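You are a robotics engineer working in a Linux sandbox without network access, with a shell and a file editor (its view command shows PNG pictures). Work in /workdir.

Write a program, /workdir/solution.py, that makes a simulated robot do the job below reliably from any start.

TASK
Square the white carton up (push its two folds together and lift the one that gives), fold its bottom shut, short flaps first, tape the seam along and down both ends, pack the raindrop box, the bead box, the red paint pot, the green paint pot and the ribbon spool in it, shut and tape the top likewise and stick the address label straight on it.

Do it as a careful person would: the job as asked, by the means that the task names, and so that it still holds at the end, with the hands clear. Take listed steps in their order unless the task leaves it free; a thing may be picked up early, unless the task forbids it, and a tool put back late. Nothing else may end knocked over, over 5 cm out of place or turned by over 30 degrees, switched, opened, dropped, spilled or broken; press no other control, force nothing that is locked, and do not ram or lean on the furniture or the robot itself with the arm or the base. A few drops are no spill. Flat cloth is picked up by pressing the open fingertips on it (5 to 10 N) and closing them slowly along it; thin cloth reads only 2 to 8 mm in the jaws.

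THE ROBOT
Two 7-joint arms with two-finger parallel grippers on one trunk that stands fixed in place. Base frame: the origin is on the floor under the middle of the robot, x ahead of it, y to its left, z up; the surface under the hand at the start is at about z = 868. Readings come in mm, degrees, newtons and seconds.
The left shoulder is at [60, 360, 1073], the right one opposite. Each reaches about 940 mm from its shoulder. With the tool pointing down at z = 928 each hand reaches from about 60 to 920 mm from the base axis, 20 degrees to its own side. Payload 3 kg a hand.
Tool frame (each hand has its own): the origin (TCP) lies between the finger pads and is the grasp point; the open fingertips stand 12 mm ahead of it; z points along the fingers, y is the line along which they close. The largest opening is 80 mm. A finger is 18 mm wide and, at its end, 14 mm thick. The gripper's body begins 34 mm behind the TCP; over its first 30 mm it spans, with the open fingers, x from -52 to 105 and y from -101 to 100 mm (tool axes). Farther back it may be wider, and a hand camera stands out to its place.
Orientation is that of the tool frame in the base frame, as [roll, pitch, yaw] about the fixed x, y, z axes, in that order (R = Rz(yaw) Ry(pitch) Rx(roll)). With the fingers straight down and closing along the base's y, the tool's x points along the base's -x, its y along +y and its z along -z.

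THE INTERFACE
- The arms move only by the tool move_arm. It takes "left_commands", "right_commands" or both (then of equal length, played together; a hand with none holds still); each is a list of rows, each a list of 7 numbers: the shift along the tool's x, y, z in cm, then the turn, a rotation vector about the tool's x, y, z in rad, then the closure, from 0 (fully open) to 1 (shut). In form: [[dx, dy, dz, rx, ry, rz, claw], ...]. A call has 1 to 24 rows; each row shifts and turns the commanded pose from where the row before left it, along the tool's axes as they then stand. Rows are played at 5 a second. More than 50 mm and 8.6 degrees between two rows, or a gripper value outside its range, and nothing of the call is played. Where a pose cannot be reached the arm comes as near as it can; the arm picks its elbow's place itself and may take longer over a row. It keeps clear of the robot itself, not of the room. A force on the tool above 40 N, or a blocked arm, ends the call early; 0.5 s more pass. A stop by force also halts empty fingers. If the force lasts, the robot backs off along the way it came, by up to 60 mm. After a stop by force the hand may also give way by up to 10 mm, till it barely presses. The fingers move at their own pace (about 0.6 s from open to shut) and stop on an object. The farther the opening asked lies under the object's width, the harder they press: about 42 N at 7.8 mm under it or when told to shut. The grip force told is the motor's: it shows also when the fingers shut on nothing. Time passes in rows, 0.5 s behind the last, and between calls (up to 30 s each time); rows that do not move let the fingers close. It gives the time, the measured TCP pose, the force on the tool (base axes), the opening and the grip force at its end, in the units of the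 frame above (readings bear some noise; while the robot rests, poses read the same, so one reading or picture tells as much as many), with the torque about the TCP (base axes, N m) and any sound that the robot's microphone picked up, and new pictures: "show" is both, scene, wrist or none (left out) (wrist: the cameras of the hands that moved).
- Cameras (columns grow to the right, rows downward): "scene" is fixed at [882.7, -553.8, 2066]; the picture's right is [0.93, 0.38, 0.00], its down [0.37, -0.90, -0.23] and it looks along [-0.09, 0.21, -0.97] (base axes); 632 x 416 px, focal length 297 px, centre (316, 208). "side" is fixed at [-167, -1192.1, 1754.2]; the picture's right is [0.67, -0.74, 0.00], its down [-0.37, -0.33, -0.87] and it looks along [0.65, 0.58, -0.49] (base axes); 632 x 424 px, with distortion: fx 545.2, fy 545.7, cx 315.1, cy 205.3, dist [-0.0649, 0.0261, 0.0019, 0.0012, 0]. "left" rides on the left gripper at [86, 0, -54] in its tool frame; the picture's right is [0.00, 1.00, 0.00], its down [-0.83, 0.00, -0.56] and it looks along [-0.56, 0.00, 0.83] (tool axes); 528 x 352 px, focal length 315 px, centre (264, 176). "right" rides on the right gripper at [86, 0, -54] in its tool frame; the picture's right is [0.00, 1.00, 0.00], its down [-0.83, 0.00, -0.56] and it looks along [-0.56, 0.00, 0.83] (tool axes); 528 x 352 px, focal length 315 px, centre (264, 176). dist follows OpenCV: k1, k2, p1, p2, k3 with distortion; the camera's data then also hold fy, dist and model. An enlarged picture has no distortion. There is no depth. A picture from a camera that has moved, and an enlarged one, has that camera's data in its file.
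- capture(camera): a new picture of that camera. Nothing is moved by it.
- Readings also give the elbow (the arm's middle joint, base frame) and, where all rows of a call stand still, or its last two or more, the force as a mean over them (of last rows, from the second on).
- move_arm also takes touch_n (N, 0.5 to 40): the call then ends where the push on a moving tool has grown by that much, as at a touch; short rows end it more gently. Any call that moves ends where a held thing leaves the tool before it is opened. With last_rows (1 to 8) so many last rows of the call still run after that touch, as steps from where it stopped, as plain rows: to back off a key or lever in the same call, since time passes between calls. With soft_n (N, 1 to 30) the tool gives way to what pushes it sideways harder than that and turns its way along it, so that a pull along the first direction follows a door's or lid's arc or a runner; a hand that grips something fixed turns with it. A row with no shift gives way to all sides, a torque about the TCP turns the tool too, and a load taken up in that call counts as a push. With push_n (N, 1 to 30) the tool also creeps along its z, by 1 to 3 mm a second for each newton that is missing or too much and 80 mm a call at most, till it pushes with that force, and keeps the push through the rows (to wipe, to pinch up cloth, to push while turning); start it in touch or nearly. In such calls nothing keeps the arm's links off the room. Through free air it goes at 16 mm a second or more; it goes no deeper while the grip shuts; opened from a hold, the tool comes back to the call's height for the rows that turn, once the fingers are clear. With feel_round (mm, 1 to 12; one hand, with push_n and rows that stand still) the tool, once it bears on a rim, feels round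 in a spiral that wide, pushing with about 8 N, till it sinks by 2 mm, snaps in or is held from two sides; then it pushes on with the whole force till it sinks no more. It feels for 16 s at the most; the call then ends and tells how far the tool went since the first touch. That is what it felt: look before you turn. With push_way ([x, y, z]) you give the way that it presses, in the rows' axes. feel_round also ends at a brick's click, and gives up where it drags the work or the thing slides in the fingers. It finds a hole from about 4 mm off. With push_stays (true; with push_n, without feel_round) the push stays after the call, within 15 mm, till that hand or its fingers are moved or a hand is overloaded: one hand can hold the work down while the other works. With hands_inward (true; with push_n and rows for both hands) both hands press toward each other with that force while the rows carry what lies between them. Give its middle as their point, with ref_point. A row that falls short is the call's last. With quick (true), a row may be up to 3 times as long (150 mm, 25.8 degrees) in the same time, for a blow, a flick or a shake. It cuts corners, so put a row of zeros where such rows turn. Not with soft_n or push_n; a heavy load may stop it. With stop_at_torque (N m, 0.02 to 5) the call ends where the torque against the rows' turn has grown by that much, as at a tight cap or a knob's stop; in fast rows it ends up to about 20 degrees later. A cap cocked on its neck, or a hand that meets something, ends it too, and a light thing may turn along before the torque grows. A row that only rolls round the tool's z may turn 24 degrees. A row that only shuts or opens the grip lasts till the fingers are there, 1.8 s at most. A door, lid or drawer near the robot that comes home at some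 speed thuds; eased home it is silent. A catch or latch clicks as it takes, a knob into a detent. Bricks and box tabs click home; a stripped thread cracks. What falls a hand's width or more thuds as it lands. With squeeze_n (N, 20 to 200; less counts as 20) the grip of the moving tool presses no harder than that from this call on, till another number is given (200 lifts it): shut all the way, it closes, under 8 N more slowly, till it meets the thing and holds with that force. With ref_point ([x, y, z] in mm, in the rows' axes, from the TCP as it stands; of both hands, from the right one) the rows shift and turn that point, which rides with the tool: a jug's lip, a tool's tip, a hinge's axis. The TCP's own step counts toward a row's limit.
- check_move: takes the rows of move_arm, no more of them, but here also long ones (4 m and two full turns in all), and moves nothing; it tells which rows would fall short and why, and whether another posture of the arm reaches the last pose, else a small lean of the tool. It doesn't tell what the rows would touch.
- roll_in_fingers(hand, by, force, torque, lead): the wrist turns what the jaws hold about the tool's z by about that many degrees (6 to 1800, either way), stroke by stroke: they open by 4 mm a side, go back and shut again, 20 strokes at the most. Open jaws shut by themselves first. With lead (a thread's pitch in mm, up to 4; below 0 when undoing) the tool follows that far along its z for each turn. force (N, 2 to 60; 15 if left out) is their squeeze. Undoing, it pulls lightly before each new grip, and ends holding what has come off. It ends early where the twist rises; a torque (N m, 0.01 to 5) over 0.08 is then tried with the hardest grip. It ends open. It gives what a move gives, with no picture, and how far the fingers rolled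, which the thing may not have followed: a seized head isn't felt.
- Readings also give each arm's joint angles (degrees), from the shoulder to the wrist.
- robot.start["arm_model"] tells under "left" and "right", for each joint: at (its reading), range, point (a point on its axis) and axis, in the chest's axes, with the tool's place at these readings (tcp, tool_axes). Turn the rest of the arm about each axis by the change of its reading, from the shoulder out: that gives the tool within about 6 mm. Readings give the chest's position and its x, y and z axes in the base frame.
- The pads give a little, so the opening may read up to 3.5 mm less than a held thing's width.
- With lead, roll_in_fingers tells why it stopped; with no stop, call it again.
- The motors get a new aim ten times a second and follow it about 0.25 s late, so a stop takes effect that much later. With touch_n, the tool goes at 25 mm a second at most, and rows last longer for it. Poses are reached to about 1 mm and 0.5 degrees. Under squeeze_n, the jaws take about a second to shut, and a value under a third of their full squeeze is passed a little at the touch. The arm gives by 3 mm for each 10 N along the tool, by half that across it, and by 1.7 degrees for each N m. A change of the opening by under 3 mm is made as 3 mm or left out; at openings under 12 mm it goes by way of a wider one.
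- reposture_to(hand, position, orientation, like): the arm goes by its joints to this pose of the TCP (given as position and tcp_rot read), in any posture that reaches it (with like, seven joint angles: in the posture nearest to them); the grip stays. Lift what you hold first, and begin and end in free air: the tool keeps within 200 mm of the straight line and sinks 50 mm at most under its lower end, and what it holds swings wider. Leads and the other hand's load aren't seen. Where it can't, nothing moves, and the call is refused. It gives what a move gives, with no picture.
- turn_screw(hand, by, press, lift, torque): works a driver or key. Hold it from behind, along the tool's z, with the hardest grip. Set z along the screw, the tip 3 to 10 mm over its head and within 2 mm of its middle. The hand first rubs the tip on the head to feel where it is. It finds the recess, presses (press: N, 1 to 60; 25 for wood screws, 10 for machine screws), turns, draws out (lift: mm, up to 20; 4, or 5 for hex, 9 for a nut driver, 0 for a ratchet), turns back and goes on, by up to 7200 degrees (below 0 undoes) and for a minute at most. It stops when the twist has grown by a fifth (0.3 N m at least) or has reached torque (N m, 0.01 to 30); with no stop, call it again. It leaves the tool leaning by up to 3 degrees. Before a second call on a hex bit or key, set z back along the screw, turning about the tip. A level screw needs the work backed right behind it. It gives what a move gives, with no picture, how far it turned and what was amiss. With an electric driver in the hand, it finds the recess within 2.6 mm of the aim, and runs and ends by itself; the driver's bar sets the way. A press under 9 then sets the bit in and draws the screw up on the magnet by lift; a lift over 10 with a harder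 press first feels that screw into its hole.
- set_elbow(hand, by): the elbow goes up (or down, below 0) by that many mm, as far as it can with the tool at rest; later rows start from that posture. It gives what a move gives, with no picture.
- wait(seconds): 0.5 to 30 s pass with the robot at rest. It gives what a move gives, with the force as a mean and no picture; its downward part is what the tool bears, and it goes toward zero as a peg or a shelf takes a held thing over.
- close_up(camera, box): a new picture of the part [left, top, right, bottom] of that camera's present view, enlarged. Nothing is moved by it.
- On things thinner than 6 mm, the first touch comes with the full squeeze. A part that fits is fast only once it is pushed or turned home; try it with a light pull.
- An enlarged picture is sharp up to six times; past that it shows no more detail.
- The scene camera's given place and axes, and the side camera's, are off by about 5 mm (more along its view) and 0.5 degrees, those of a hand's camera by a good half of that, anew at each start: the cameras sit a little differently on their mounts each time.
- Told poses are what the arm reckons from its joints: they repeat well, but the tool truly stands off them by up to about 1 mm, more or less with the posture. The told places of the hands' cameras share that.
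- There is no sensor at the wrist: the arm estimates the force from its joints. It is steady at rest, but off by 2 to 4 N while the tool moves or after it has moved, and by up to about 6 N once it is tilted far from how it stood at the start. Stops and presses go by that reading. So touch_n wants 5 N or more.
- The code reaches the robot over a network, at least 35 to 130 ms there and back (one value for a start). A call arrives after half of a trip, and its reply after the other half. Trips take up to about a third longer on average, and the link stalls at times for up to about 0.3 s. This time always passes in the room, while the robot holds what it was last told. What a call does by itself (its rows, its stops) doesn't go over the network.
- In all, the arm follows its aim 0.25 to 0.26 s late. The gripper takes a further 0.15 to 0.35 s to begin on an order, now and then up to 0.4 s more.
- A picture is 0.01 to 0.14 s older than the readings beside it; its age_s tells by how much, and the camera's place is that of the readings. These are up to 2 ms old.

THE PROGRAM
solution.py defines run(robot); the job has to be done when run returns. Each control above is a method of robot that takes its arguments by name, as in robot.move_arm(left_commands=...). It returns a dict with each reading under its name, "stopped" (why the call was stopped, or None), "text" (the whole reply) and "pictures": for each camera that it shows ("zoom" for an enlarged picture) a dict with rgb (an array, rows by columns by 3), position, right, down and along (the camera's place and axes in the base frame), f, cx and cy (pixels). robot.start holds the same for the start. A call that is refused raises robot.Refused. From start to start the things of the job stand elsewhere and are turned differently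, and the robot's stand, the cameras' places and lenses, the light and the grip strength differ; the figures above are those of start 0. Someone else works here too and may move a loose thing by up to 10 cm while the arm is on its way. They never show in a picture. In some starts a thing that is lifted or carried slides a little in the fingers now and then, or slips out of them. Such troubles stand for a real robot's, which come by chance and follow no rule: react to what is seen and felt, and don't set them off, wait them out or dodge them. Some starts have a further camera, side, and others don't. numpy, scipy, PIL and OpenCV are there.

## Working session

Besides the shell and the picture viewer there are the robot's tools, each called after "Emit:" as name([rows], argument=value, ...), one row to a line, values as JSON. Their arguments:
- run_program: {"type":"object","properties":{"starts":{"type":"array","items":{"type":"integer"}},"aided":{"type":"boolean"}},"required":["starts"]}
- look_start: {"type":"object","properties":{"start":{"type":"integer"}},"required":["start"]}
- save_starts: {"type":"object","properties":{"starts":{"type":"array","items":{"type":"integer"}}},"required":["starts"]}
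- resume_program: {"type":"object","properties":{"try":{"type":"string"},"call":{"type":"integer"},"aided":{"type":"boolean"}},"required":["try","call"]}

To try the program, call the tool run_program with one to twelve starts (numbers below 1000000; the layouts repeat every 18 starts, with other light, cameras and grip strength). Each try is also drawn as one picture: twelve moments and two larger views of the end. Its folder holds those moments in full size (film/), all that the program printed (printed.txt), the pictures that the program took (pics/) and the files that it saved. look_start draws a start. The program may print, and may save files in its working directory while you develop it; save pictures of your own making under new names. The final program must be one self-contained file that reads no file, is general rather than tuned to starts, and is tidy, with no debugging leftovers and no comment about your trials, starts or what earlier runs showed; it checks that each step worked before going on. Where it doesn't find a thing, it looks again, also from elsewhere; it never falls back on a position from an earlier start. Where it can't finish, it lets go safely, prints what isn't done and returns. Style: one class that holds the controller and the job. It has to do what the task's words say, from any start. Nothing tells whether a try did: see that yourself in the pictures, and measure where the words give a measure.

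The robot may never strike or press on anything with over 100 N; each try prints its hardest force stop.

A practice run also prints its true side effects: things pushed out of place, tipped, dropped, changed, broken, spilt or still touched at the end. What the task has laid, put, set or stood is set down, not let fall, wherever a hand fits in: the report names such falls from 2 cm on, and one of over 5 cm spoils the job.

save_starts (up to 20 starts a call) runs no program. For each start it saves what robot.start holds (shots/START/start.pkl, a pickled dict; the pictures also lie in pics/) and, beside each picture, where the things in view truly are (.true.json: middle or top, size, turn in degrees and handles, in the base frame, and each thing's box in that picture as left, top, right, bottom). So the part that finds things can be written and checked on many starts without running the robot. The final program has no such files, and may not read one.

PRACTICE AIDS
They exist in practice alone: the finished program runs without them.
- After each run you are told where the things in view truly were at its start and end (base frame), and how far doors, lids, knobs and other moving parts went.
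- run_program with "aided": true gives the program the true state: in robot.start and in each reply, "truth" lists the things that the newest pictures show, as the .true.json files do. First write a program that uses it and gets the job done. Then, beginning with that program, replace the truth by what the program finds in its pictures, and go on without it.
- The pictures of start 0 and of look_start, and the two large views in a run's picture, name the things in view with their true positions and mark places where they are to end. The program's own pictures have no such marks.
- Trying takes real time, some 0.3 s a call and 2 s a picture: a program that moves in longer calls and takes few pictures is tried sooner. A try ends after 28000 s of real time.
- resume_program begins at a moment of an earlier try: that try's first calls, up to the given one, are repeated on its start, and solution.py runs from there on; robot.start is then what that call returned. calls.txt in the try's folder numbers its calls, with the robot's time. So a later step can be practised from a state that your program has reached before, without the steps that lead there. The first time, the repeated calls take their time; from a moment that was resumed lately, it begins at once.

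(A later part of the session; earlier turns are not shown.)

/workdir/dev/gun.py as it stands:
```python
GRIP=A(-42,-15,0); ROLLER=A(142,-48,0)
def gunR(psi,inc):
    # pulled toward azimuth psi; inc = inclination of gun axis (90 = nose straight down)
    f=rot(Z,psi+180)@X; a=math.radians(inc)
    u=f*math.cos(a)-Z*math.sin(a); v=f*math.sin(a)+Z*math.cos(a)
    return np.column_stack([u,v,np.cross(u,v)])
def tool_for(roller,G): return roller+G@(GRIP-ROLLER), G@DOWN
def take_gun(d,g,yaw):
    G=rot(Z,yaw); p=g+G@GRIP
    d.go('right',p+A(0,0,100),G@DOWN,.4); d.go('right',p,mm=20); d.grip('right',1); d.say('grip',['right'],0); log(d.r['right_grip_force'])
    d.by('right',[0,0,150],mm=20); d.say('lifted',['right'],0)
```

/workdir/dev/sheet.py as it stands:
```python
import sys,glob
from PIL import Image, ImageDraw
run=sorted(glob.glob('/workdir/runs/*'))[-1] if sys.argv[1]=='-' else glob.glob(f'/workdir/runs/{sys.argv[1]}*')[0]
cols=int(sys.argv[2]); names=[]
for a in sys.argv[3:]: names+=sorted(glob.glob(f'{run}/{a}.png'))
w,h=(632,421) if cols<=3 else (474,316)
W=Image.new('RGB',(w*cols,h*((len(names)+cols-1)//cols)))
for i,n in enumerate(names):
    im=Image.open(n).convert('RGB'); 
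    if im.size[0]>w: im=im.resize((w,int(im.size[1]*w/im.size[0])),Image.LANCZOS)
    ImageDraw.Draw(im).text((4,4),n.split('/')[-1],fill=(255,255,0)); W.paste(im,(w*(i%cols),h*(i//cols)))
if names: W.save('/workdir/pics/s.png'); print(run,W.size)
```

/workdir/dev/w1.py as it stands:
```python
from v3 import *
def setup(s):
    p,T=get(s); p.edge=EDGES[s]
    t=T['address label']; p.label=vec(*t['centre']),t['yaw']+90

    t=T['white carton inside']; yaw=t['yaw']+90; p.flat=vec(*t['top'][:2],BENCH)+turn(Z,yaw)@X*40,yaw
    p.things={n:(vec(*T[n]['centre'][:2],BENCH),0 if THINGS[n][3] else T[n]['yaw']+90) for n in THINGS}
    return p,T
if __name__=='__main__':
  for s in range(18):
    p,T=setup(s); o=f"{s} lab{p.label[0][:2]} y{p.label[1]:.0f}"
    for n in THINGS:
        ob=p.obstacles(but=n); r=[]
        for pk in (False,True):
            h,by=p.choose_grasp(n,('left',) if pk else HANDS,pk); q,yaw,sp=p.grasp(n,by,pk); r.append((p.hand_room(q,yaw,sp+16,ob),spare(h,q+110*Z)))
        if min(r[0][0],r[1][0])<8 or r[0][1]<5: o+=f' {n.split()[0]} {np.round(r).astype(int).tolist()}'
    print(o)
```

Emit:
run_program(starts=[23,25,27,28,29,30], aided=true)

```text
start 23: the program ran to its end; ended at 1560 s after 947 calls; force stops 2, the hardest at 48 N; side effects: none; picture: runs/073_start23/film.png
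truly, at the start (base frame, mm): white carton middle [557.0, -238.0, 870.0], turned -89.0 degrees; raindrop box middle [563.0, -57.0, 884.0], turned 42.0 degrees; white carton inside top [518.0, -239.0, 971.0], turned -89.0 degrees; bead box middle [551.0, 173.0, 885.0], turned 36.0 degrees; red paint pot middle [422.0, -64.0, 890.0], turned -17.0 degrees; green paint pot middle [499.0, 43.0, 890.0], turned 160.0 degrees; ribbon spool middle [631.0, 45.0, 881.0], turned 176.0 degrees; address label middle [730.0, 12.0, 943.0], turned -106.0 degrees; white carton back bottom flap middle [466.0, -441.0, 881.0], turned to 0.0 degrees (shut 90.0, open 0.0); white carton back wall middle [563.0, -438.0, 881.0], turned to 178.0 degrees (shut 90.0, open 0.0); white carton right bottom flap middle [471.0, -456.0, 873.0], turned to -0.0 degrees (shut 90.0, open 0.0); white carton back top flap middle [659.0, -436.0, 881.0], turned to 0.0 degrees (shut 90.0, open 0.0); label feeder middle [752.0, 5.0, 905.0], turned -106.0 degrees; white carton left bottom flap middle [465.0, -226.0, 877.0], turned to 0.0 degrees (shut 90.0, open 0.0); white carton front bottom flap middle [461.0, -241.0, 870.0], turned to 0.0 degrees (shut 90.0, open 0.0); white carton left wall middle [557.0, -223.0, 877.0], turned to 2.0 degrees (shut 90.0, open 0.0)
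truly, at the end (base frame, mm): white carton middle [513.0, -99.0, 915.0], turned 15.0 degrees; raindrop box middle [560.0, -254.0, 891.0], turned -166.0 degrees; white carton inside top [539.0, -198.0, 876.0], turned 15.0 degrees; bead box middle [524.0, -123.0, 893.0], turned 106.0 degrees; red paint pot middle [565.0, -180.0, 898.0], turned 45.0 degrees; green paint pot middle [515.0, -193.0, 898.0], turned -49.0 degrees; ribbon spool middle [554.0, -234.0, 920.0], turned 101.0 degrees; address label middle [521.0, -148.0, 963.0], turned -75.0 degrees; open cardboard box middle [667.0, 528.0, 988.0], turned -87.0 degrees; white carton left top flap middle [478.0, -213.0, 957.0], turned to 89.9 degrees (shut 90.0, open 0.0); white carton back top flap middle [558.0, -246.0, 961.0], turned to 89.7 degrees (shut 90.0, open 0.0); white carton left wall middle [429.0, -227.0, 915.0], turned to 88.2 degrees (shut 90.0, open 0.0); white carton back wall middle [571.0, -295.0, 915.0], turned to 91.8 degrees (shut 90.0, open 0.0); red tape gun middle [565.0, -628.0, 897.0], turned 15.0 degrees
truly, parts that move: white carton back bottom flap turns from 90 (shut) to 0 (open) degrees: 0 at the start, -24.7 to 90.2 on the way, 90 at the end; white carton back wall turns from 90 (shut) to 0 (open) degrees: 178 at the start, 76.2 to 178 on the way, 91.8 at the end; white carton right bottom flap turns from 90 (shut) to 0 (open) degrees: -0 at the start, -1.5 to 106 on the way, 89.8 at the end; white carton back top flap turns from 90 (shut) to 0 (open) degrees: 0 at the start, -17.3 to 90.2 on the way, 89.7 at the end; white carton left bottom flap turns from 90 (shut) to 0 (open) degrees: 0 at the start, 0 to 106.6 on the way, 89.8 at the end; white carton front bottom flap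 turns from 90 (shut) to 0 (open) degrees: 0 at the start, -20.1 to 90.2 on the way, 90 at the end; white carton left wall turns from 90 (shut) to 0 (open) degrees: 2 at the start, 2 to 103.8 on the way, 88.2 at the end; white carton left top flap turns from 90 (shut) to 0 (open) degrees: 0 at the start, 0 to 103.1 on the way, 89.9 at the end

start 25: the program ran to its end; ended at 1277 s after 835 calls; force stops 0; side effects: none; picture: runs/073_start25/film.png
truly, at the start (base frame, mm): white carton middle [660.0, -130.0, 870.0], turned -90.0 degrees; raindrop box middle [650.0, 55.0, 884.0], turned -87.0 degrees; white carton inside top [620.0, -130.0, 971.0], turned -90.0 degrees; bead box middle [719.0, 172.0, 885.0], turned 91.0 degrees; red paint pot middle [608.0, 285.0, 890.0], turned 53.0 degrees; green paint pot middle [545.0, 125.0, 890.0], turned -90.0 degrees; ribbon spool middle [645.0, 167.0, 881.0], turned -178.0 degrees; address label middle [808.0, 100.0, 943.0], turned -90.0 degrees; white carton back wall middle [660.0, -330.0, 881.0], turned to 178.0 degrees (shut 90.0, open 0.0); white carton back bottom flap middle [564.0, -330.0, 881.0], turned to 0.0 degrees (shut 90.0, open 0.0); white carton left wall middle [660.0, -115.0, 877.0], turned to 2.0 degrees (shut 90.0, open 0.0); white carton left bottom flap middle [568.0, -115.0, 877.0], turned to 0.0 degrees (shut 90.0, open 0.0); white carton right wall middle [660.0, -345.0, 873.0], turned to 2.0 degrees (shut 90.0, open 0.0); white carton front bottom flap middle [564.0, -130.0, 870.0], turned to 0.0 degrees (shut 90.0, open 0.0); white carton right bottom flap middle [567.0, -345.0, 873.0], turned to -0.0 degrees (shut 90.0, open 0.0); white carton back top flap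 middle [756.0, -330.0, 881.0], turned to 0.0 degrees (shut 90.0, open 0.0)
truly, at the end (base frame, mm): white carton middle [602.0, -26.0, 915.0], turned 8.0 degrees; raindrop box middle [629.0, -182.0, 891.0], turned -172.0 degrees; white carton inside top [616.0, -126.0, 876.0], turned 8.0 degrees; bead box middle [612.0, -57.0, 893.0], turned -82.0 degrees; red paint pot middle [645.0, -116.0, 898.0], turned 106.0 degrees; green paint pot middle [596.0, -125.0, 898.0], turned 53.0 degrees; ribbon spool middle [627.0, -167.0, 920.0], turned 101.0 degrees; address label middle [613.0, -75.0, 963.0], turned -82.0 degrees
truly, parts that move: white carton back wall turns from 90 (shut) to 0 (open) degrees: 178 at the start, 75 to 178 on the way, 91.8 at the end; white carton back bottom flap turns from 90 (shut) to 0 (open) degrees: 0 at the start, -24.1 to 90.2 on the way, 90 at the end; white carton left wall turns from 90 (shut) to 0 (open) degrees: 2 at the start, 2 to 105 on the way, 88.2 at the end; white carton left bottom flap turns from 90 (shut) to 0 (open) degrees: 0 at the start, 0 to 106.7 on the way, 89.8 at the end; white carton right wall turns from 90 (shut) to 0 (open) degrees: 2 at the start, 2 to 105 on the way, 88.2 at the end; white carton front bottom flap turns from 90 (shut) to 0 (open) degrees: 0 at the start, -23.7 to 90.2 on the way, 90 at the end; white carton right bottom flap turns from 90 (shut) to 0 (open) degrees: -0 at the start, -0 to 106.6 on the way, 89.8 at the end; white carton back top flap turns from 90 (shut) to 0 (open) degrees: 0 at the start, -17.2 to 90.2 on the way, 89.8 at the end

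start 27: the program ran to its end; ended at 1236 s after 796 calls; force stops 0; side effects: none; picture: runs/073_start27/film.png
truly, at the start (base frame, mm): white carton middle [725.0, -197.0, 870.0], turned -104.0 degrees; raindrop box middle [730.0, 9.0, 884.0], turned 17.0 degrees; white carton inside top [687.0, -187.0, 971.0], turned -104.0 degrees; bead box middle [701.0, 164.0, 885.0], turned -5.0 degrees; red paint pot middle [647.0, 241.0, 890.0], turned 9.0 degrees; green paint pot middle [520.0, 59.0, 890.0], turned 46.0 degrees; ribbon spool middle [606.0, 117.0, 881.0], turned -147.0 degrees; address label middle [871.0, -29.0, 943.0], turned -88.0 degrees; white carton back bottom flap middle [582.0, -366.0, 881.0], turned to 0.0 degrees (shut 90.0, open 0.0); white carton right bottom flap middle [582.0, -382.0, 873.0], turned to -0.0 degrees (shut 90.0, open 0.0); white carton back wall middle [676.0, -390.0, 881.0], turned to 178.0 degrees (shut 90.0, open 0.0); white carton front bottom flap middle [632.0, -173.0, 870.0], turned to 0.0 degrees (shut 90.0, open 0.0); white carton left bottom flap middle [640.0, -159.0, 877.0], turned to 0.0 degrees (shut 90.0, open 0.0); white carton right wall middle [672.0, -405.0, 873.0], turned to 2.0 degrees (shut 90.0, open 0.0); white carton left wall middle [729.0, -182.0, 877.0], turned to 2.0 degrees (shut 90.0, open 0.0); white carton back top flap middle [769.0, -414.0, 881.0], turned to 0.0 degrees (shut 90.0, open 0.0)
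truly, at the end (base frame, mm): raindrop box middle [602.0, -250.0, 891.0], turned 9.0 degrees; white carton inside top [588.0, -196.0, 876.0], turned 9.0 degrees; bead box middle [579.0, -123.0, 893.0], turned 100.0 degrees; green paint pot middle [565.0, -189.0, 898.0], turned -110.0 degrees; address label middle [871.0, -29.0, 943.0], turned -88.0 degrees; white carton right top flap middle [656.0, -186.0, 957.0], turned to 89.9 degrees (shut 90.0, open 0.0); white carton front top flap middle [580.0, -145.0, 961.0], turned to 90.2 degrees (shut 90.0, open 0.0); white carton right wall middle [706.0, -176.0, 915.0], turned to 88.2 degrees (shut 90.0, open 0.0); label feeder middle [894.0, -28.0, 905.0], turned -88.0 degrees; white carton back top flap middle [602.0, -245.0, 961.0], turned to 89.9 degrees (shut 90.0, open 0.0); white carton right bottom flap middle [656.0, -186.0, 873.0], turned to 89.8 degrees (shut 90.0, open 0.0); white carton front bottom flap middle [580.0, -145.0, 870.0], turned to 90.0 degrees (shut 90.0, open 0.0); white carton left top flap middle [525.0, -204.0, 957.0], turned to 89.9 degrees (shut 90.0, open 0.0); white carton back bottom flap middle [602.0, -245.0, 870.0], turned to 90.0 degrees (shut 90.0, open 0.0); white carton back wall middle [610.0, -295.0, 915.0], turned to 91.8 degrees (shut 90.0, open 0.0); white carton left bottom flap middle [525.0, -204.0, 873.0], turned to 89.8 degrees (shut 90.0, open 0.0)
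truly, parts that move: white carton back bottom flap turns from 90 (shut) to 0 (open) degrees: 0 at the start, -21 to 90.2 on the way, 90 at the end; white carton right bottom flap turns from 90 (shut) to 0 (open) degrees: -0 at the start, -1.4 to 107.3 on the way, 89.8 at the end; white carton back wall turns from 90 (shut) to 0 (open) degrees: 178 at the start, 76.9 to 178 on the way, 91.8 at the end; white carton front bottom flap turns from 90 (shut) to 0 (open) degrees: 0 at the start, -21.7 to 90.2 on the way, 90 at the end; white carton left bottom flap turns from 90 (shut) to 0 (open) degrees: 0 at the start, -1.2 to 108 on the way, 89.8 at the end; white carton right wall turns from 90 (shut) to 0 (open) degrees: 2 at the start, 2 to 103.1 on the way, 88.2 at the end; white carton left wall turns from 90 (shut) to 0 (open) degrees: 2 at the start, 2 to 103.1 on the way, 88.2 at the end; white carton back top flap turns from 90 (shut) to 0 (open) degrees: 0 at the start, -17.2 to 90.2 on the way, 89.9 at the end
STUCK label a place is out of reach

start 28: the program ran to its end; ended at 1370 s after 836 calls; force stops 2, the hardest at 40 N; side effects: none; picture: runs/073_start28/film.png
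truly, at the start (base frame, mm): raindrop box middle [709.0, -88.0, 884.0], turned 175.0 degrees; white carton inside top [608.0, -260.0, 971.0], turned -92.0 degrees; bead box middle [573.0, 106.0, 885.0], turned -63.0 degrees; red paint pot middle [564.0, -9.0, 890.0], turned -129.0 degrees; green paint pot middle [482.0, 127.0, 890.0], turned 12.0 degrees; ribbon spool middle [481.0, -61.0, 881.0], turned 162.0 degrees; address label middle [753.0, 78.0, 943.0], turned -62.0 degrees; label feeder middle [773.0, 88.0, 905.0], turned -62.0 degrees; white carton left bottom flap middle [556.0, -243.0, 877.0], turned to 0.0 degrees (shut 90.0, open 0.0); white carton front bottom flap middle [552.0, -258.0, 870.0], turned to 0.0 degrees (shut 90.0, open 0.0); white carton back bottom flap middle [544.0, -458.0, 881.0], turned to 0.0 degrees (shut 90.0, open 0.0); white carton left wall middle [649.0, -247.0, 877.0], turned to 2.0 degrees (shut 90.0, open 0.0); white carton right bottom flap middle [547.0, -473.0, 873.0], turned to -0.0 degrees (shut 90.0, open 0.0); open cardboard box middle [717.0, 528.0, 988.0], turned -87.0 degrees; white carton back wall middle [640.0, -461.0, 881.0], turned to 178.0 degrees (shut 90.0, open 0.0); white carton left top flap middle [741.0, -250.0, 877.0], turned to 0.0 degrees (shut 90.0, open 0.0)
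truly, at the end (base frame, mm): white carton middle [548.0, -84.0, 915.0], turned 11.0 degrees; raindrop box middle [582.0, -237.0, 891.0], turned 11.0 degrees; white carton inside top [568.0, -184.0, 876.0], turned 11.0 degrees; bead box middle [556.0, -112.0, 893.0], turned 102.0 degrees; red paint pot middle [594.0, -167.0, 898.0], turned 67.0 degrees; green paint pot middle [542.0, -177.0, 898.0], turned 160.0 degrees; ribbon spool middle [579.0, -222.0, 920.0], turned 175.0 degrees; address label middle [753.0, 78.0, 943.0], turned -62.0 degrees; white carton back top flap middle [586.0, -243.0, 991.0], turned to 53.2 degrees (shut 90.0, open 0.0); white carton left top flap middle [505.0, -195.0, 958.0], turned to 89.0 degrees (shut 90.0, open 0.0); white carton left wall middle [456.0, -207.0, 915.0], turned to 88.2 degrees (shut 90.0, open 0.0); white carton back wall middle [594.0, -283.0, 915.0], turned to 91.8 degrees (shut 90.0, open 0.0); open cardboard box middle [717.0, 528.0, 988.0], turned -87.0 degrees
truly, parts that move: white carton left bottom flap turns from 90 (shut) to 0 (open) degrees: 0 at the start, 0 to 108.1 on the way, 89.8 at the end; white carton front bottom flap turns from 90 (shut) to 0 (open) degrees: 0 at the start, -22.4 to 90.2 on the way, 90 at the end; white carton back bottom flap turns from 90 (shut) to 0 (open) degrees: 0 at the start, -24.2 to 90.2 on the way, 90 at the end; white carton left wall turns from 90 (shut) to 0 (open) degrees: 2 at the start, 2 to 105 on the way, 88.2 at the end; white carton right bottom flap turns from 90 (shut) to 0 (open) degrees: -0 at the start, -0.8 to 106 on the way, 89.8 at the end; white carton back wall turns from 90 (shut) to 0 (open) degrees: 178 at the start, 75 to 178 on the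 way, 91.8 at the end; white carton left top flap turns from 90 (shut) to 0 (open) degrees: 0 at the start, 0 to 103.2 on the way, 89 at the end; third bench drawer slides from 0 (shut) to 360 (open) mm: 0 at the start, 0 to 0 on the way, 0 at the end
STUCK tape2 could not tape the seam

start 29: the program ran to its end; ended at 1241 s after 785 calls; force stops 1, the hardest at 40 N; side effects: order label is still touched; picture: runs/073_start29/film.png
truly, at the start (base frame, mm): white carton middle [660.0, -130.0, 870.0], turned -90.0 degrees; raindrop box middle [707.0, 53.0, 884.0], turned -52.0 degrees; white carton inside top [620.0, -130.0, 971.0], turned -90.0 degrees; bead box middle [682.0, 155.0, 885.0], turned -31.0 degrees; red paint pot middle [522.0, 42.0, 890.0], turned -38.0 degrees; green paint pot middle [527.0, 277.0, 890.0], turned 173.0 degrees; ribbon spool middle [711.0, 240.0, 881.0], turned -138.0 degrees; address label middle [808.0, 100.0, 943.0], turned -90.0 degrees; white carton left bottom flap middle [568.0, -115.0, 877.0], turned to 0.0 degrees (shut 90.0, open 0.0); white carton front bottom flap middle [564.0, -130.0, 870.0], turned to 0.0 degrees (shut 90.0, open 0.0); white carton left wall middle [660.0, -115.0, 877.0], turned to 2.0 degrees (shut 90.0, open 0.0); white carton back bottom flap middle [564.0, -330.0, 881.0], turned to 0.0 degrees (shut 90.0, open 0.0); white carton right bottom flap middle [567.0, -345.0, 873.0], turned to -0.0 degrees (shut 90.0, open 0.0); white carton back wall middle [660.0, -330.0, 881.0], turned to 178.0 degrees (shut 90.0, open 0.0); white carton right wall middle [660.0, -345.0, 873.0], turned to 2.0 degrees (shut 90.0, open 0.0); white carton left top flap middle [752.0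, -115.0, 877.0], turned to 0.0 degrees (shut 90.0, open 0.0)
truly, at the end (base frame, mm): white carton middle [596.0, -31.0, 915.0], turned 10.0 degrees; raindrop box middle [624.0, -183.0, 891.0], turned -170.0 degrees; white carton inside top [613.0, -131.0, 876.0], turned 10.0 degrees; bead box middle [603.0, -55.0, 893.0], turned -80.0 degrees; red paint pot middle [638.0, -112.0, 898.0], turned -93.0 degrees; ribbon spool middle [621.0, -166.0, 920.0], turned 151.0 degrees; address label middle [604.0, -81.0, 963.0], turned -80.0 degrees; white carton front top flap middle [605.0, -81.0, 961.0], turned to 90.1 degrees (shut 90.0, open 0.0); white carton left top flap middle [550.0, -140.0, 957.0], turned to 89.9 degrees (shut 90.0, open 0.0); white carton right top flap middle [681.0, -121.0, 957.0], turned to 89.9 degrees (shut 90.0, open 0.0); white carton back top flap middle [627.0, -180.0, 961.0], turned to 89.9 degrees (shut 90.0, open 0.0); white carton front bottom flap middle [605.0, -81.0, 870.0], turned to 90.0 degrees (shut 90.0, open 0.0); white carton left bottom flap middle [550.0, -140.0, 873.0], turned to 89.8 degrees (shut 90.0, open 0.0); white carton right bottom flap middle [681.0, -121.0, 873.0], turned to 89.8 degrees (shut 90.0, open 0.0); white carton left wall middle [501.0, -150.0, 915.0], turned to 88.2 degrees (shut 90.0, open 0.0); white carton right wall middle [731.0, -111.0, 915.0], turned to 88.2 degrees (shut 90.0, open 0.0)
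truly, parts that move: white carton left bottom flap turns from 90 (shut) to 0 (open) degrees: 0 at the start, 0 to 108.7 on the way, 89.8 at the end; white carton front bottom flap turns from 90 (shut) to 0 (open) degrees: 0 at the start, -23.1 to 90.2 on the way, 90 at the end; white carton left wall turns from 90 (shut) to 0 (open) degrees: 2 at the start, 2 to 104.6 on the way, 88.2 at the end; white carton back bottom flap turns from 90 (shut) to 0 (open) degrees: 0 at the start, -23.6 to 90.2 on the way, 90 at the end; white carton right bottom flap turns from 90 (shut) to 0 (open) degrees: -0 at the start, -0.2 to 106 on the way, 89.8 at the end; white carton back wall turns from 90 (shut) to 0 (open) degrees: 178 at the start, 75.4 to 178 on the way, 91.8 at the end; white carton right wall turns from 90 (shut) to 0 (open) degrees: 2 at the start, 2 to 104.6 on the way, 88.2 at the end; white carton left top flap turns from 90 (shut) to 0 (open) degrees: 0 at the start, 0 to 103.2 on the way, 89.9 at the end
STUCK label stopped in row 23 (left hand): the force on the tool passed its limit at 40 N (the readings are from after the stop); the commanded pose is now the measured one

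start 30: the program ran to its end; ended at 1458 s after 946 calls; force stops 0; side effects: none; picture: runs/073_start30/film.png
truly, at the start (base frame, mm): white carton middle [722.0, -260.0, 870.0], turned -100.0 degrees; raindrop box middle [717.0, 4.0, 884.0], turned 70.0 degrees; white carton inside top [683.0, -253.0, 971.0], turned -100.0 degrees; bead box middle [696.0, 186.0, 885.0], turned -41.0 degrees; red paint pot middle [579.0, -47.0, 890.0], turned -54.0 degrees; green paint pot middle [734.0, -83.0, 890.0], turned 150.0 degrees; ribbon spool middle [729.0, 99.0, 881.0], turned 3.0 degrees; address label middle [870.0, 48.0, 943.0], turned -79.0 degrees; white carton left bottom flap middle [633.0, -229.0, 877.0], turned to 0.0 degrees (shut 90.0, open 0.0); white carton front bottom flap middle [627.0, -243.0, 870.0], turned to 0.0 degrees (shut 90.0, open 0.0); white carton back bottom flap middle [593.0, -440.0, 881.0], turned to 0.0 degrees (shut 90.0, open 0.0); white carton left wall middle [725.0, -245.0, 877.0], turned to 2.0 degrees (shut 90.0, open 0.0); white carton right bottom flap middle [595.0, -456.0, 873.0], turned to -0.0 degrees (shut 90.0, open 0.0); white carton back wall middle [688.0, -457.0, 881.0], turned to 178.0 degrees (shut 90.0, open 0.0); white carton right wall middle [686.0, -472.0, 873.0], turned to 2.0 degrees (shut 90.0, open 0.0); white carton left top flap middle [816.0, -260.0, 877.0], turned to 0.0 degrees (shut 90.0, open 0.0)
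truly, at the end (base frame, mm): white carton middle [610.0, -67.0, 915.0], turned 6.0 degrees; raindrop box middle [635.0, -223.0, 891.0], turned 6.0 degrees; white carton inside top [622.0, -168.0, 876.0], turned 6.0 degrees; bead box middle [620.0, -94.0, 893.0], turned -84.0 degrees; red paint pot middle [653.0, -152.0, 898.0], turned 78.0 degrees; green paint pot middle [604.0, -162.0, 897.0], turned -50.0 degrees; ribbon spool middle [634.0, -207.0, 920.0], turned -76.0 degrees; address label middle [619.0, -117.0, 963.0], turned -83.0 degrees; white carton left top flap middle [559.0, -174.0, 957.0], turned to 89.9 degrees (shut 90.0, open 0.0)
truly, parts that move: white carton left bottom flap turns from 90 (shut) to 0 (open) degrees: 0 at the start, -0.7 to 106.6 on the way, 89.8 at the end; white carton front bottom flap turns from 90 (shut) to 0 (open) degrees: 0 at the start, -22.9 to 90.3 on the way, 90 at the end; white carton back bottom flap turns from 90 (shut) to 0 (open) degrees: 0 at the start, -21.8 to 90.2 on the way, 90 at the end; white carton left wall turns from 90 (shut) to 0 (open) degrees: 2 at the start, 2 to 102.8 on the way, 88.2 at the end; white carton right bottom flap turns from 90 (shut) to 0 (open) degrees: -0 at the start, -0.3 to 106.7 on the way, 89.8 at the end; white carton back wall turns from 90 (shut) to 0 (open) degrees: 178 at the start, 77.2 to 178 on the way, 91.8 at the end; white carton right wall turns from 90 (shut) to 0 (open) degrees: 2 at the start, 2 to 102.8 on the way, 88.2 at the end; white carton left top flap turns from 90 (shut) to 0 (open) degrees: 0 at the start, 0 to 103.1 on the way, 89.9 at the end
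```

```bash
cd /workdir/dev; ./T 6; python3 t2.py 073
```

```text
## 073_start23
pack NOTE moved red paint pot [-1. -15. -16.] to [566. 33. 890.] tilt 0 hands [106 643]
pack 789 travel.rise L[566 48 995] F[-1 -2 0] w31 STOP stopped in row 4 (left hand): the held thing left the tool; the commanded pose i 
pack NOTE not inside red paint pot [231.6 -61.6 22. ] -15.0 0
tape2 1192 attempt.roll_tape R[684 -162 1104] F[-2 0 -3] w22 STOP stopped in row 7 (left hand): the force on the tool passed its limit at 48 N (th 
tape2 NOTE setback stopped in row 7 (left hand): the force on the tool passed its limit at 48 N (the readings are from after the stop) (hand on the other ar
label label 0.0 0 [963.0, 963.0] [-6.4 51.7 1.2]
## 073_start25
label label -0.2 0 [963.0, 963.0] [2.3 50.2 1.2]
## 073_start27
plan SEE bead box 6 [-0.2 -0.7 83.6] (([700.8, 163.3]), -11.4)
plan SEE red paint pot 6 [-16.8 -4.9 -0. ] (([630.2, 236.1]), 0.0)
shut SEE carton 2 [-7.1 -0.3 0.5] (([601.1, -182. ]), 8.5)
aside SEE bead box 1 None None
label 1236 put_label_on.peel_label L[725 -25 1120] F[-2 2 0] w40 SHORT (row 8: the arm is stretched; short by 8.0 mm and 6.0 degrees) 
label STUCK label a place is out of reach
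## 073_start28
tape2 1143 attempt.roll_tape R[734 -155 1087] F[-1 0 -2] w22 STOP stopped in row 7 (left hand): the force on the tool passed its limit at 40 N (th 
tape2 NOTE setback stopped in row 7 (left hand): the force on the tool passed its limit at 40 N (the readings are from after the stop) (hand on the other ar
tape2 1320 attempt.roll_tape R[723 -149 1088] F[-1 0 -2] w22 STOP stopped in row 7 (right hand): the arm was blocked (upper arm on the other arm); 
tape2 NOTE setback stopped in row 7 (right hand): the arm was blocked (upper arm on the other arm); the commanded pose is now the measured one
tape2 STUCK tape2 could not tape the seam
## 073_start29
erect SEE red paint pot 1 [-12.3 5. 0. ] (([501.7, 197. ]), 0.0)
tape SEE carton 2 [-6. -1.8 0.4] (([613.9, -133.2]), 9.4)
label 1241 put_label_on.stick_label L[604 -80 976] F[0 1 4] w54 STOP stopped in row 23 (left hand): the force on the tool passed its limit at 40 N (t 
label STUCK label stopped in row 23 (left hand): the force on the tool passed its limit at 40 N (the readings are from after the stop); the commanded pose i
## 073_start30
tape 525 attempt.roll_tape R[617 -589 963] F[1 2 1] w0 STOP stopped in row 8 (right hand): the held thing left the tool; the commanded pose 
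tape NOTE setback stopped in row 8 (right hand): the held thing left the tool; the commanded pose is now the measured one
aside SEE red paint pot 1 [-9.7 2.9 0. ] (([618.3, 153.9]), 0.0)
label label 0.6 0 [963.0, 963.0] [0.9 50.5 1.2]Traceback (most recent call last):
  File "/workdir/dev/t2.py", line 15, in <module>
    if 'hold_flaps' in w and 'hold_flaps' not in prev: out.append('\n  before'+rel())
                                                                               ~~~^^
  File "/workdir/dev/t2.py", line 6, in rel
    yaw=e[2]+((yaw-e[2]+90)%180-90); sk=(lw-90)*(1 if up else -1)
        ~^^^
TypeError: 'NoneType' object is not subscriptable
```

```bash
cd /workdir/dev; ./G 073_start28 tape2 | grep -v "search\.\|park\|^[0-9]* tape R" | cut -c1-260 | head -60; python3 sheet.py 073_start28 3 'a*setback' ; cp ../pics/s.png ../pics/t.png; python3 sheet.py 073_start23 3 'a*setback'; cat kin.py gs.py | head -120
```

```text
== tape2 t=1102.6
SEE gun 1 [0.8 -0.7 0. ] (array([619.8, -652.7]), 9.0)
1111 tape.hold_flaps L[478 -202 1058] F[1 0 2] w80 
1114 tape.hold_flaps L[478 -203 982] F[2 -1 8] w46 | C[549 -85 915] y10 t90 lb90 fb90 bb90 lw88 rb90 lt90 ft87 bt87 rt89
1122 hold_flaps.feel L[478 -203 977] F[1 4 21] w46 | C[549 -85 915] y10 t90 lb90 fb90 bb90 lw88 rb90 lt90 ft90 bt90 rt89
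SEE gun 1 [0.6 -0.6 -0. ] (array([619.6, -652.6]), 9.0)
1126 tape.take_gun R[582 -676 957] F[-1 1 0] w52 
STAYED red [6.7 -0.3 -0.3] 0.93
1129 tape.take_gun R[582 -675 897] F[-1 1 1] w52 
1131 take_gun.jaws R[582 -676 897] F[-2 4 1] w22 | C[549 -85 915] y11 t90 lb90 fb90 bb90 lw88 rb90 lt90 ft90 bt90 rt89
1136 attempt.roll_tape R[442 -490 1033] F[-2 1 -1] w22 
1141 attempt.roll_tape R[680 -163 1171] F[-1 0 -2] w22 
1143 attempt.roll_tape R[734 -155 1087] F[-1 0 -2] w22 STOP stopped in row 7 (left hand): the force on the tool passed its limit at 40 N (th | C[548 -84 915] y11 t90 lb90 fb90 bb90 lw88 rb90 lt90 ft90
NOTE setback stopped in row 7 (left hand): the force on the tool passed its limit at 40 N (the readings are from after the stop) (hand on the other arm); the commanded pose is now the measured one
1164 tape L[478 -203 1057] F[2 0 2] w43 | C[548 -85 915] y11 t90 lb90 fb90 bb90 lw88 rb90 lt89 ft53 bt53 rt89
SEE carton 2 [4.2 0.9 0.1] (array([571.6, -183.9]), 11.1)
SKEW 2.0 [] C[548 -85 915] y11 t90 lb90 fb90 bb90 lw88 rb90 lt89 ft53 bt53 rt89
SEE carton 2 [2.2 1.8 0.2] (array([569.6, -183. ]), 11.2)
SKEW 2.2 [52.8 52.5] C[548 -85 915] y11 t90 lb90 fb90 bb90 lw88 rb90 lt89 ft53 bt53 rt89
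SEE gun 1 [0.7 -0.2 0.6] (array([621.7, -651.2]), 9.6)
1196 tape.hold_flaps L[478 -200 1056] F[1 1 2] w80 
1199 tape.hold_flaps L[478 -202 981] F[2 0 6] w45 | C[548 -85 915] y11 t90 lb90 fb90 bb90 lw88 rb90 lt90 ft88 bt88 rt89
1206 hold_flaps.feel L[478 -202 977] F[0 2 19] w46 | C[548 -85 915] y11 t90 lb90 fb90 bb90 lw88 rb90 lt90 ft90 bt90 rt89
SEE gun 1 [0.4 -0.3 0.8] (array([621.4, -651.3]), 9.8)
1210 tape.take_gun R[586 -673 957] F[-2 2 1] w52 
STAYED red [1.1 -1.1 -0.5] 0.93
1213 tape.take_gun R[585 -672 897] F[-1 1 0] w52 
1215 take_gun.jaws R[585 -673 897] F[-3 2 9] w22 
1220 attempt.roll_tape R[442 -489 1034] F[-2 0 -2] w22 
1224 attempt.roll_tape R[680 -160 1171] F[-2 -1 -4] w22 
1227 attempt.roll_tape R[721 -154 1088] F[-1 -1 -3] w22 STOP stopped in row 7 (left hand): the force on the tool passed its limit at 40 N (th 
NOTE setback stopped in row 7 (left hand): the force on the tool passed its limit at 40 N (the readings are from after the stop) (hand on the other arm); the commanded pose is now the measured one
1249 tape L[479 -202 1057] F[2 0 0] w43 | C[548 -85 915] y11 t90 lb90 fb90 bb90 lw88 rb90 lt89 ft53 bt53 rt89
SEE carton 2 [4.8 1.5 0.8] (array([572.2, -183.4]), 11.8)
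SKEW 1.7 [] C[548 -85 915] y11 t90 lb90 fb90 bb90 lw88 rb90 lt89 ft53 bt53 rt89
SEE carton 2 [1.3 1.6 0.8] (array([568.7, -183.2]), 11.8)
SKEW 2.2 [53.2 52. ] C[548 -85 915] y11 t90 lb90 fb90 bb90 lw88 rb90 lt89 ft53 bt53 rt89
SEE gun 1 [0.6 -1. 0.6] (array([619.6, -650. ]), 9.6)
1287 tape.hold_flaps L[483 -203 1058] F[2 0 1] w80 
1290 tape.hold_flaps L[484 -204 982] F[3 0 6] w45 | C[548 -85 915] y11 t90 lb90 fb90 bb90 lw88 rb90 lt90 ft87 bt87 rt89
1298 hold_flaps.feel L[483 -204 977] F[2 2 19] w46 | C[548 -85 915] y11 t90 lb90 fb90 bb90 lw88 rb90 lt90 ft90 bt90 rt89
SEE gun 1 [1.5 -1. 0.6] (array([620.5, -650. ]), 9.6)
1302 tape.take_gun R[584 -670 955] F[-1 1 1] w52 
STAYED red [2.8 -0.7 -0.4] 0.91
1305 tape.take_gun R[583 -669 895] F[-1 1 0] w52 
1307 take_gun.jaws R[583 -670 895] F[-1 0 2] w22 
1313 attempt.roll_tape R[442 -486 1033] F[-1 -1 -4] w22 
1318 attempt.roll_tape R[680 -158 1171] F[-3 0 -2] w22 
1320 attempt.roll_tape R[723 -149 1088] F[-1 0 -2] w22 STOP stopped in row 7 (right hand): the arm was blocked (upper arm on the other arm); | C[548 -84 915] y11 t90 lb90 fb90 bb90 lw88 rb90 lt90 ft90
NOTE setback stopped in row 7 (right hand): the arm was blocked (upper arm on the other arm); the commanded pose is now the measured one
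1341 tape L[484 -204 1057] F[2 -1 1] w43 | C[548 -84 915] y11 t90 lb90 fb90 bb90 lw88 rb90 lt89 ft53 bt53 rt89
SEE carton 2 [4.4 1.7 0.9] (array([571.8, -182.2]), 11.9)
SKEW 1.5 [] C[548 -84 915] y11 t90 lb90 fb90 bb90 lw88 rb90 lt89 ft53 bt53 rt89
SEE carton 2 [2.1 1.1 0.8] (array([569.5, -182.7]), 11.8)
SKEW 2.5 [52.5 52.9] C[548 -84 915] y11 t90 lb90 fb90 bb90 lw88 rb90 lt89 ft53 bt53 rt89
STUCK tape2 could not tape the seam
/workdir/runs/073_start28 (1896, 421)
/workdir/runs/073_start23 (1896, 421)
from lib import *
class Arm:
    def __init__(s,start,h):
        m=start['arm_model'][h]; s.h=h
        s.c=A(*start['chest position']); s.at=np.radians(m['at']); s.lo,s.hi=np.radians(m['range']).T
        s.P=np.array(m['point'])+s.c; s.W=np.array([unit(a) for a in m['axis']]); s.t=A(*m['tcp'])+s.c
        s.R=Rot.from_matrix(np.array(m['tool_axes']).T).as_matrix()
        s.K=np.array([[[0,-w[2],w[1]],[w[2],0,-w[0]],[-w[1],w[0],0]] for w in s.W]); s.K2=s.K@s.K
    def fk(s,q):
        d=q-s.at; E=np.eye(3)+np.sin(d)[:,None,None]*s.K+(1-np.cos(d))[:,None,None]*s.K2
        R=np.eye(3); t=np.zeros(3); P=np.empty((7,3)); W=np.empty((7,3))
        for i in range(7):
            P[i]=R@s.P[i]+t; W[i]=R@s.W[i]
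            R=R@E[i]; t=P[i]-R@s.P[i]
        return R@s.t+t,R@s.R,P,W
    def ik(s,p,R,q,it=30,margin=3,centre=0.0):
        q=q.copy(); lo=s.lo+math.radians(margin); hi=s.hi-math.radians(margin)
        for k in range(it):
            t,M,P,W=s.fk(q)
            e=np.r_[(p-t)/300,Rot.from_matrix(R@M.T).as_rotvec()]
            if np.abs(e).max()<5e-4 and (k>2 or not centre): break
            J=np.vstack([np.cross(W,t-P).T/300,W.T])
            free=np.ones(7)
            for _ in range(3):
                Jf=J*free; G=Jf.T@np.linalg.inv(Jf@Jf.T+2e-4*np.eye(6)); dq=G@e
                if centre and k<3:
                    u=(q-(lo+hi)/2)/(hi-lo)*2; dq=dq+(np.eye(7)-G@Jf)@(-centre*u**5*free)
                bad=((q+dq<lo)&(dq<0)|(q+dq>hi)&(dq>0))&(free>0)&((q<=lo+1e-3)|(q>=hi-1e-3))
                if not bad.any(): break
                free[bad]=0
            q=np.clip(q+dq*min(1,.3/(np.abs(dq).max()+1e-9)),lo,hi)
        t,M,P,W=s.fk(q)
        return q,np.linalg.norm(p-t),math.degrees(Rot.from_matrix(R@M.T).magnitude())
    def margin(s,q): return np.degrees(np.minimum(q-s.lo,s.hi-q))
    def sols(s,p,R,n=40,seed=0):
        rng=np.random.default_rng(seed); out=[]
        for i in range(n):
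            q,e,a=s.ik(p,R,s.lo+(s.hi-s.lo)*rng.uniform(.1,.9,7),60)
            if e<1 and a<.5: out.append(q)
        return out
    def follow(s,q,poses,centre=.15):
        p,R=s.fk(q)[:2]; qs=[q]; worst=0
        for p1,R1 in poses:
            rv=Rot.from_matrix(R.T@R1).as_rotvec(); k=max(1,int(max(np.linalg.norm(p1-p)/30,np.linalg.norm(rv)/.12))+1)
            for j in range(1,k+1):
                q,e,a=s.ik(p+(p1-p)*j/k,R@Rot.from_rotvec(rv*j/k).as_matrix(),q,centre=centre); worst=max(worst,e+3*a); qs.append(q)
            p,R=p1,R1
        return np.array(qs),worst
if __name__=='__main__':
    st=pickle.load(open('../shots/8/start.pkl','rb')); a=Arm(st,'right')
    for q in ([45.9,-21.8,-54.9,111.0,-125.5,-8.0,-56.2],[-14.6,19.2,-19.3,110.1,72.7,119.3,0.4]): print(a.fk(np.radians(q))[0],a.fk(np.radians(q))[2][[2,3]])
    for q4 in (6,20,27,60,150,165,174):
        q=a.at.copy(); q[3]=math.radians(q4); P=a.fk(q)[2]; print(q4,np.linalg.norm(P[4]-P[0]))
    exec(open('gun.py').read())
    G=rot(Z,10); p=A(569,-716,897)+G@GRIP
    qs,w=a.follow(a.at,[(p+A(0,0,100),G@DOWN),(p,G@DOWN),(p+A(0,0,150),G@DOWN),(A(500,-600,1150),G@DOWN),tool_for(A(680,-430,960),gunR(180,45))]); print(np.degrees(qs[-1]),w)
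# offline: right arm along the gun's path; clearance of the handle from the arm's axes
import kin,pickle,sys
from w1 import *
ROLL=[-600,-630,-700,-640,-670,-640,-560,-570,-705,-590,-630,-555,-680,-535,-675,-545,-765,-505]
def seg(p,a,b):
    t=np.clip((p-a)@(b-a)/((b-a)@(b-a)),0,1); return norm(p-a-t*(b-a))
def sim(s,drift=3,verbose=False):
    p,T=setup(s); arm=kin.Arm(pickle.load(open('/workdir/shots/8/start.pkl','rb')),'right')
    p.gun=vec(p.edge+185,ROLL[s]-11,897),10; p.choose_places(); out=f'{s} e{p.edge} st{p.station[0][:2]} {p.station[1]}'
    for top in (TOP_UPTURNED,TOP_UPRIGHT):
        p.top=top; p.carton=p.station[0],p.station[1]+drift; W=[]
        p.must=lambda mm=0,deg=0,**w:W.extend([(x,tag[0]) for x in w.get('right',[]) if x[0] is not None]); p.shift=lambda *a,**k:0; p.feel=lambda *a,**k:8; p.jaws=lambda *a:0; p.force=lambda h:vec(0,0,9)
        class H(str):
            def __contains__(s,x): return True
        P=type('P',(Packer,),{'heard':property(lambda s:H(),lambda s,v:0)}); p.__class__=P
        tag=['tip']; p.must(right=p.gun_tipping()); tag=['tape']; p.roll_tape(False); tag=['back']; p.put_gun_back()
        q=np.radians([-13,-38,-4,131,-3,87,-17.]); q=arm.follow(q,[W[0][0][:2]])[0][-1]; R=[]
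        for w,t in W:
            qs,e=arm.follow(q,[w[:2]]); q=qs[-1]; c=[]
            for x in qs:
                t0,M,J,_=arm.fk(x); c.append(min(seg(t0+M@vec(108,0,29),a,b) for a,b in((J[0],J[2]),(J[3],J[4]))))
            R.append((min(c),e,arm.margin(q).min(),arm.margin(q).argmin()+1))
            if verbose: print(t,w[0],np.degrees(q).round(),np.array(R[-1]))
        R=np.array(R); i=R[:,0].argmin(); j=R[:,1].argmax(); k=R[:,2].argmin(); out+=f' | clr {R[i,0]:.0f}@{i} err {R[j,1]:.0f}@{j} q{R[k,3]:.0f} {R[k,2]:.0f}@{k}'
    print(out)
if __name__=='__main__':
    if len(sys.argv)>1: sim(int(sys.argv[1]),verbose=True)
    else:
        for s in range(18): sim(s)
```

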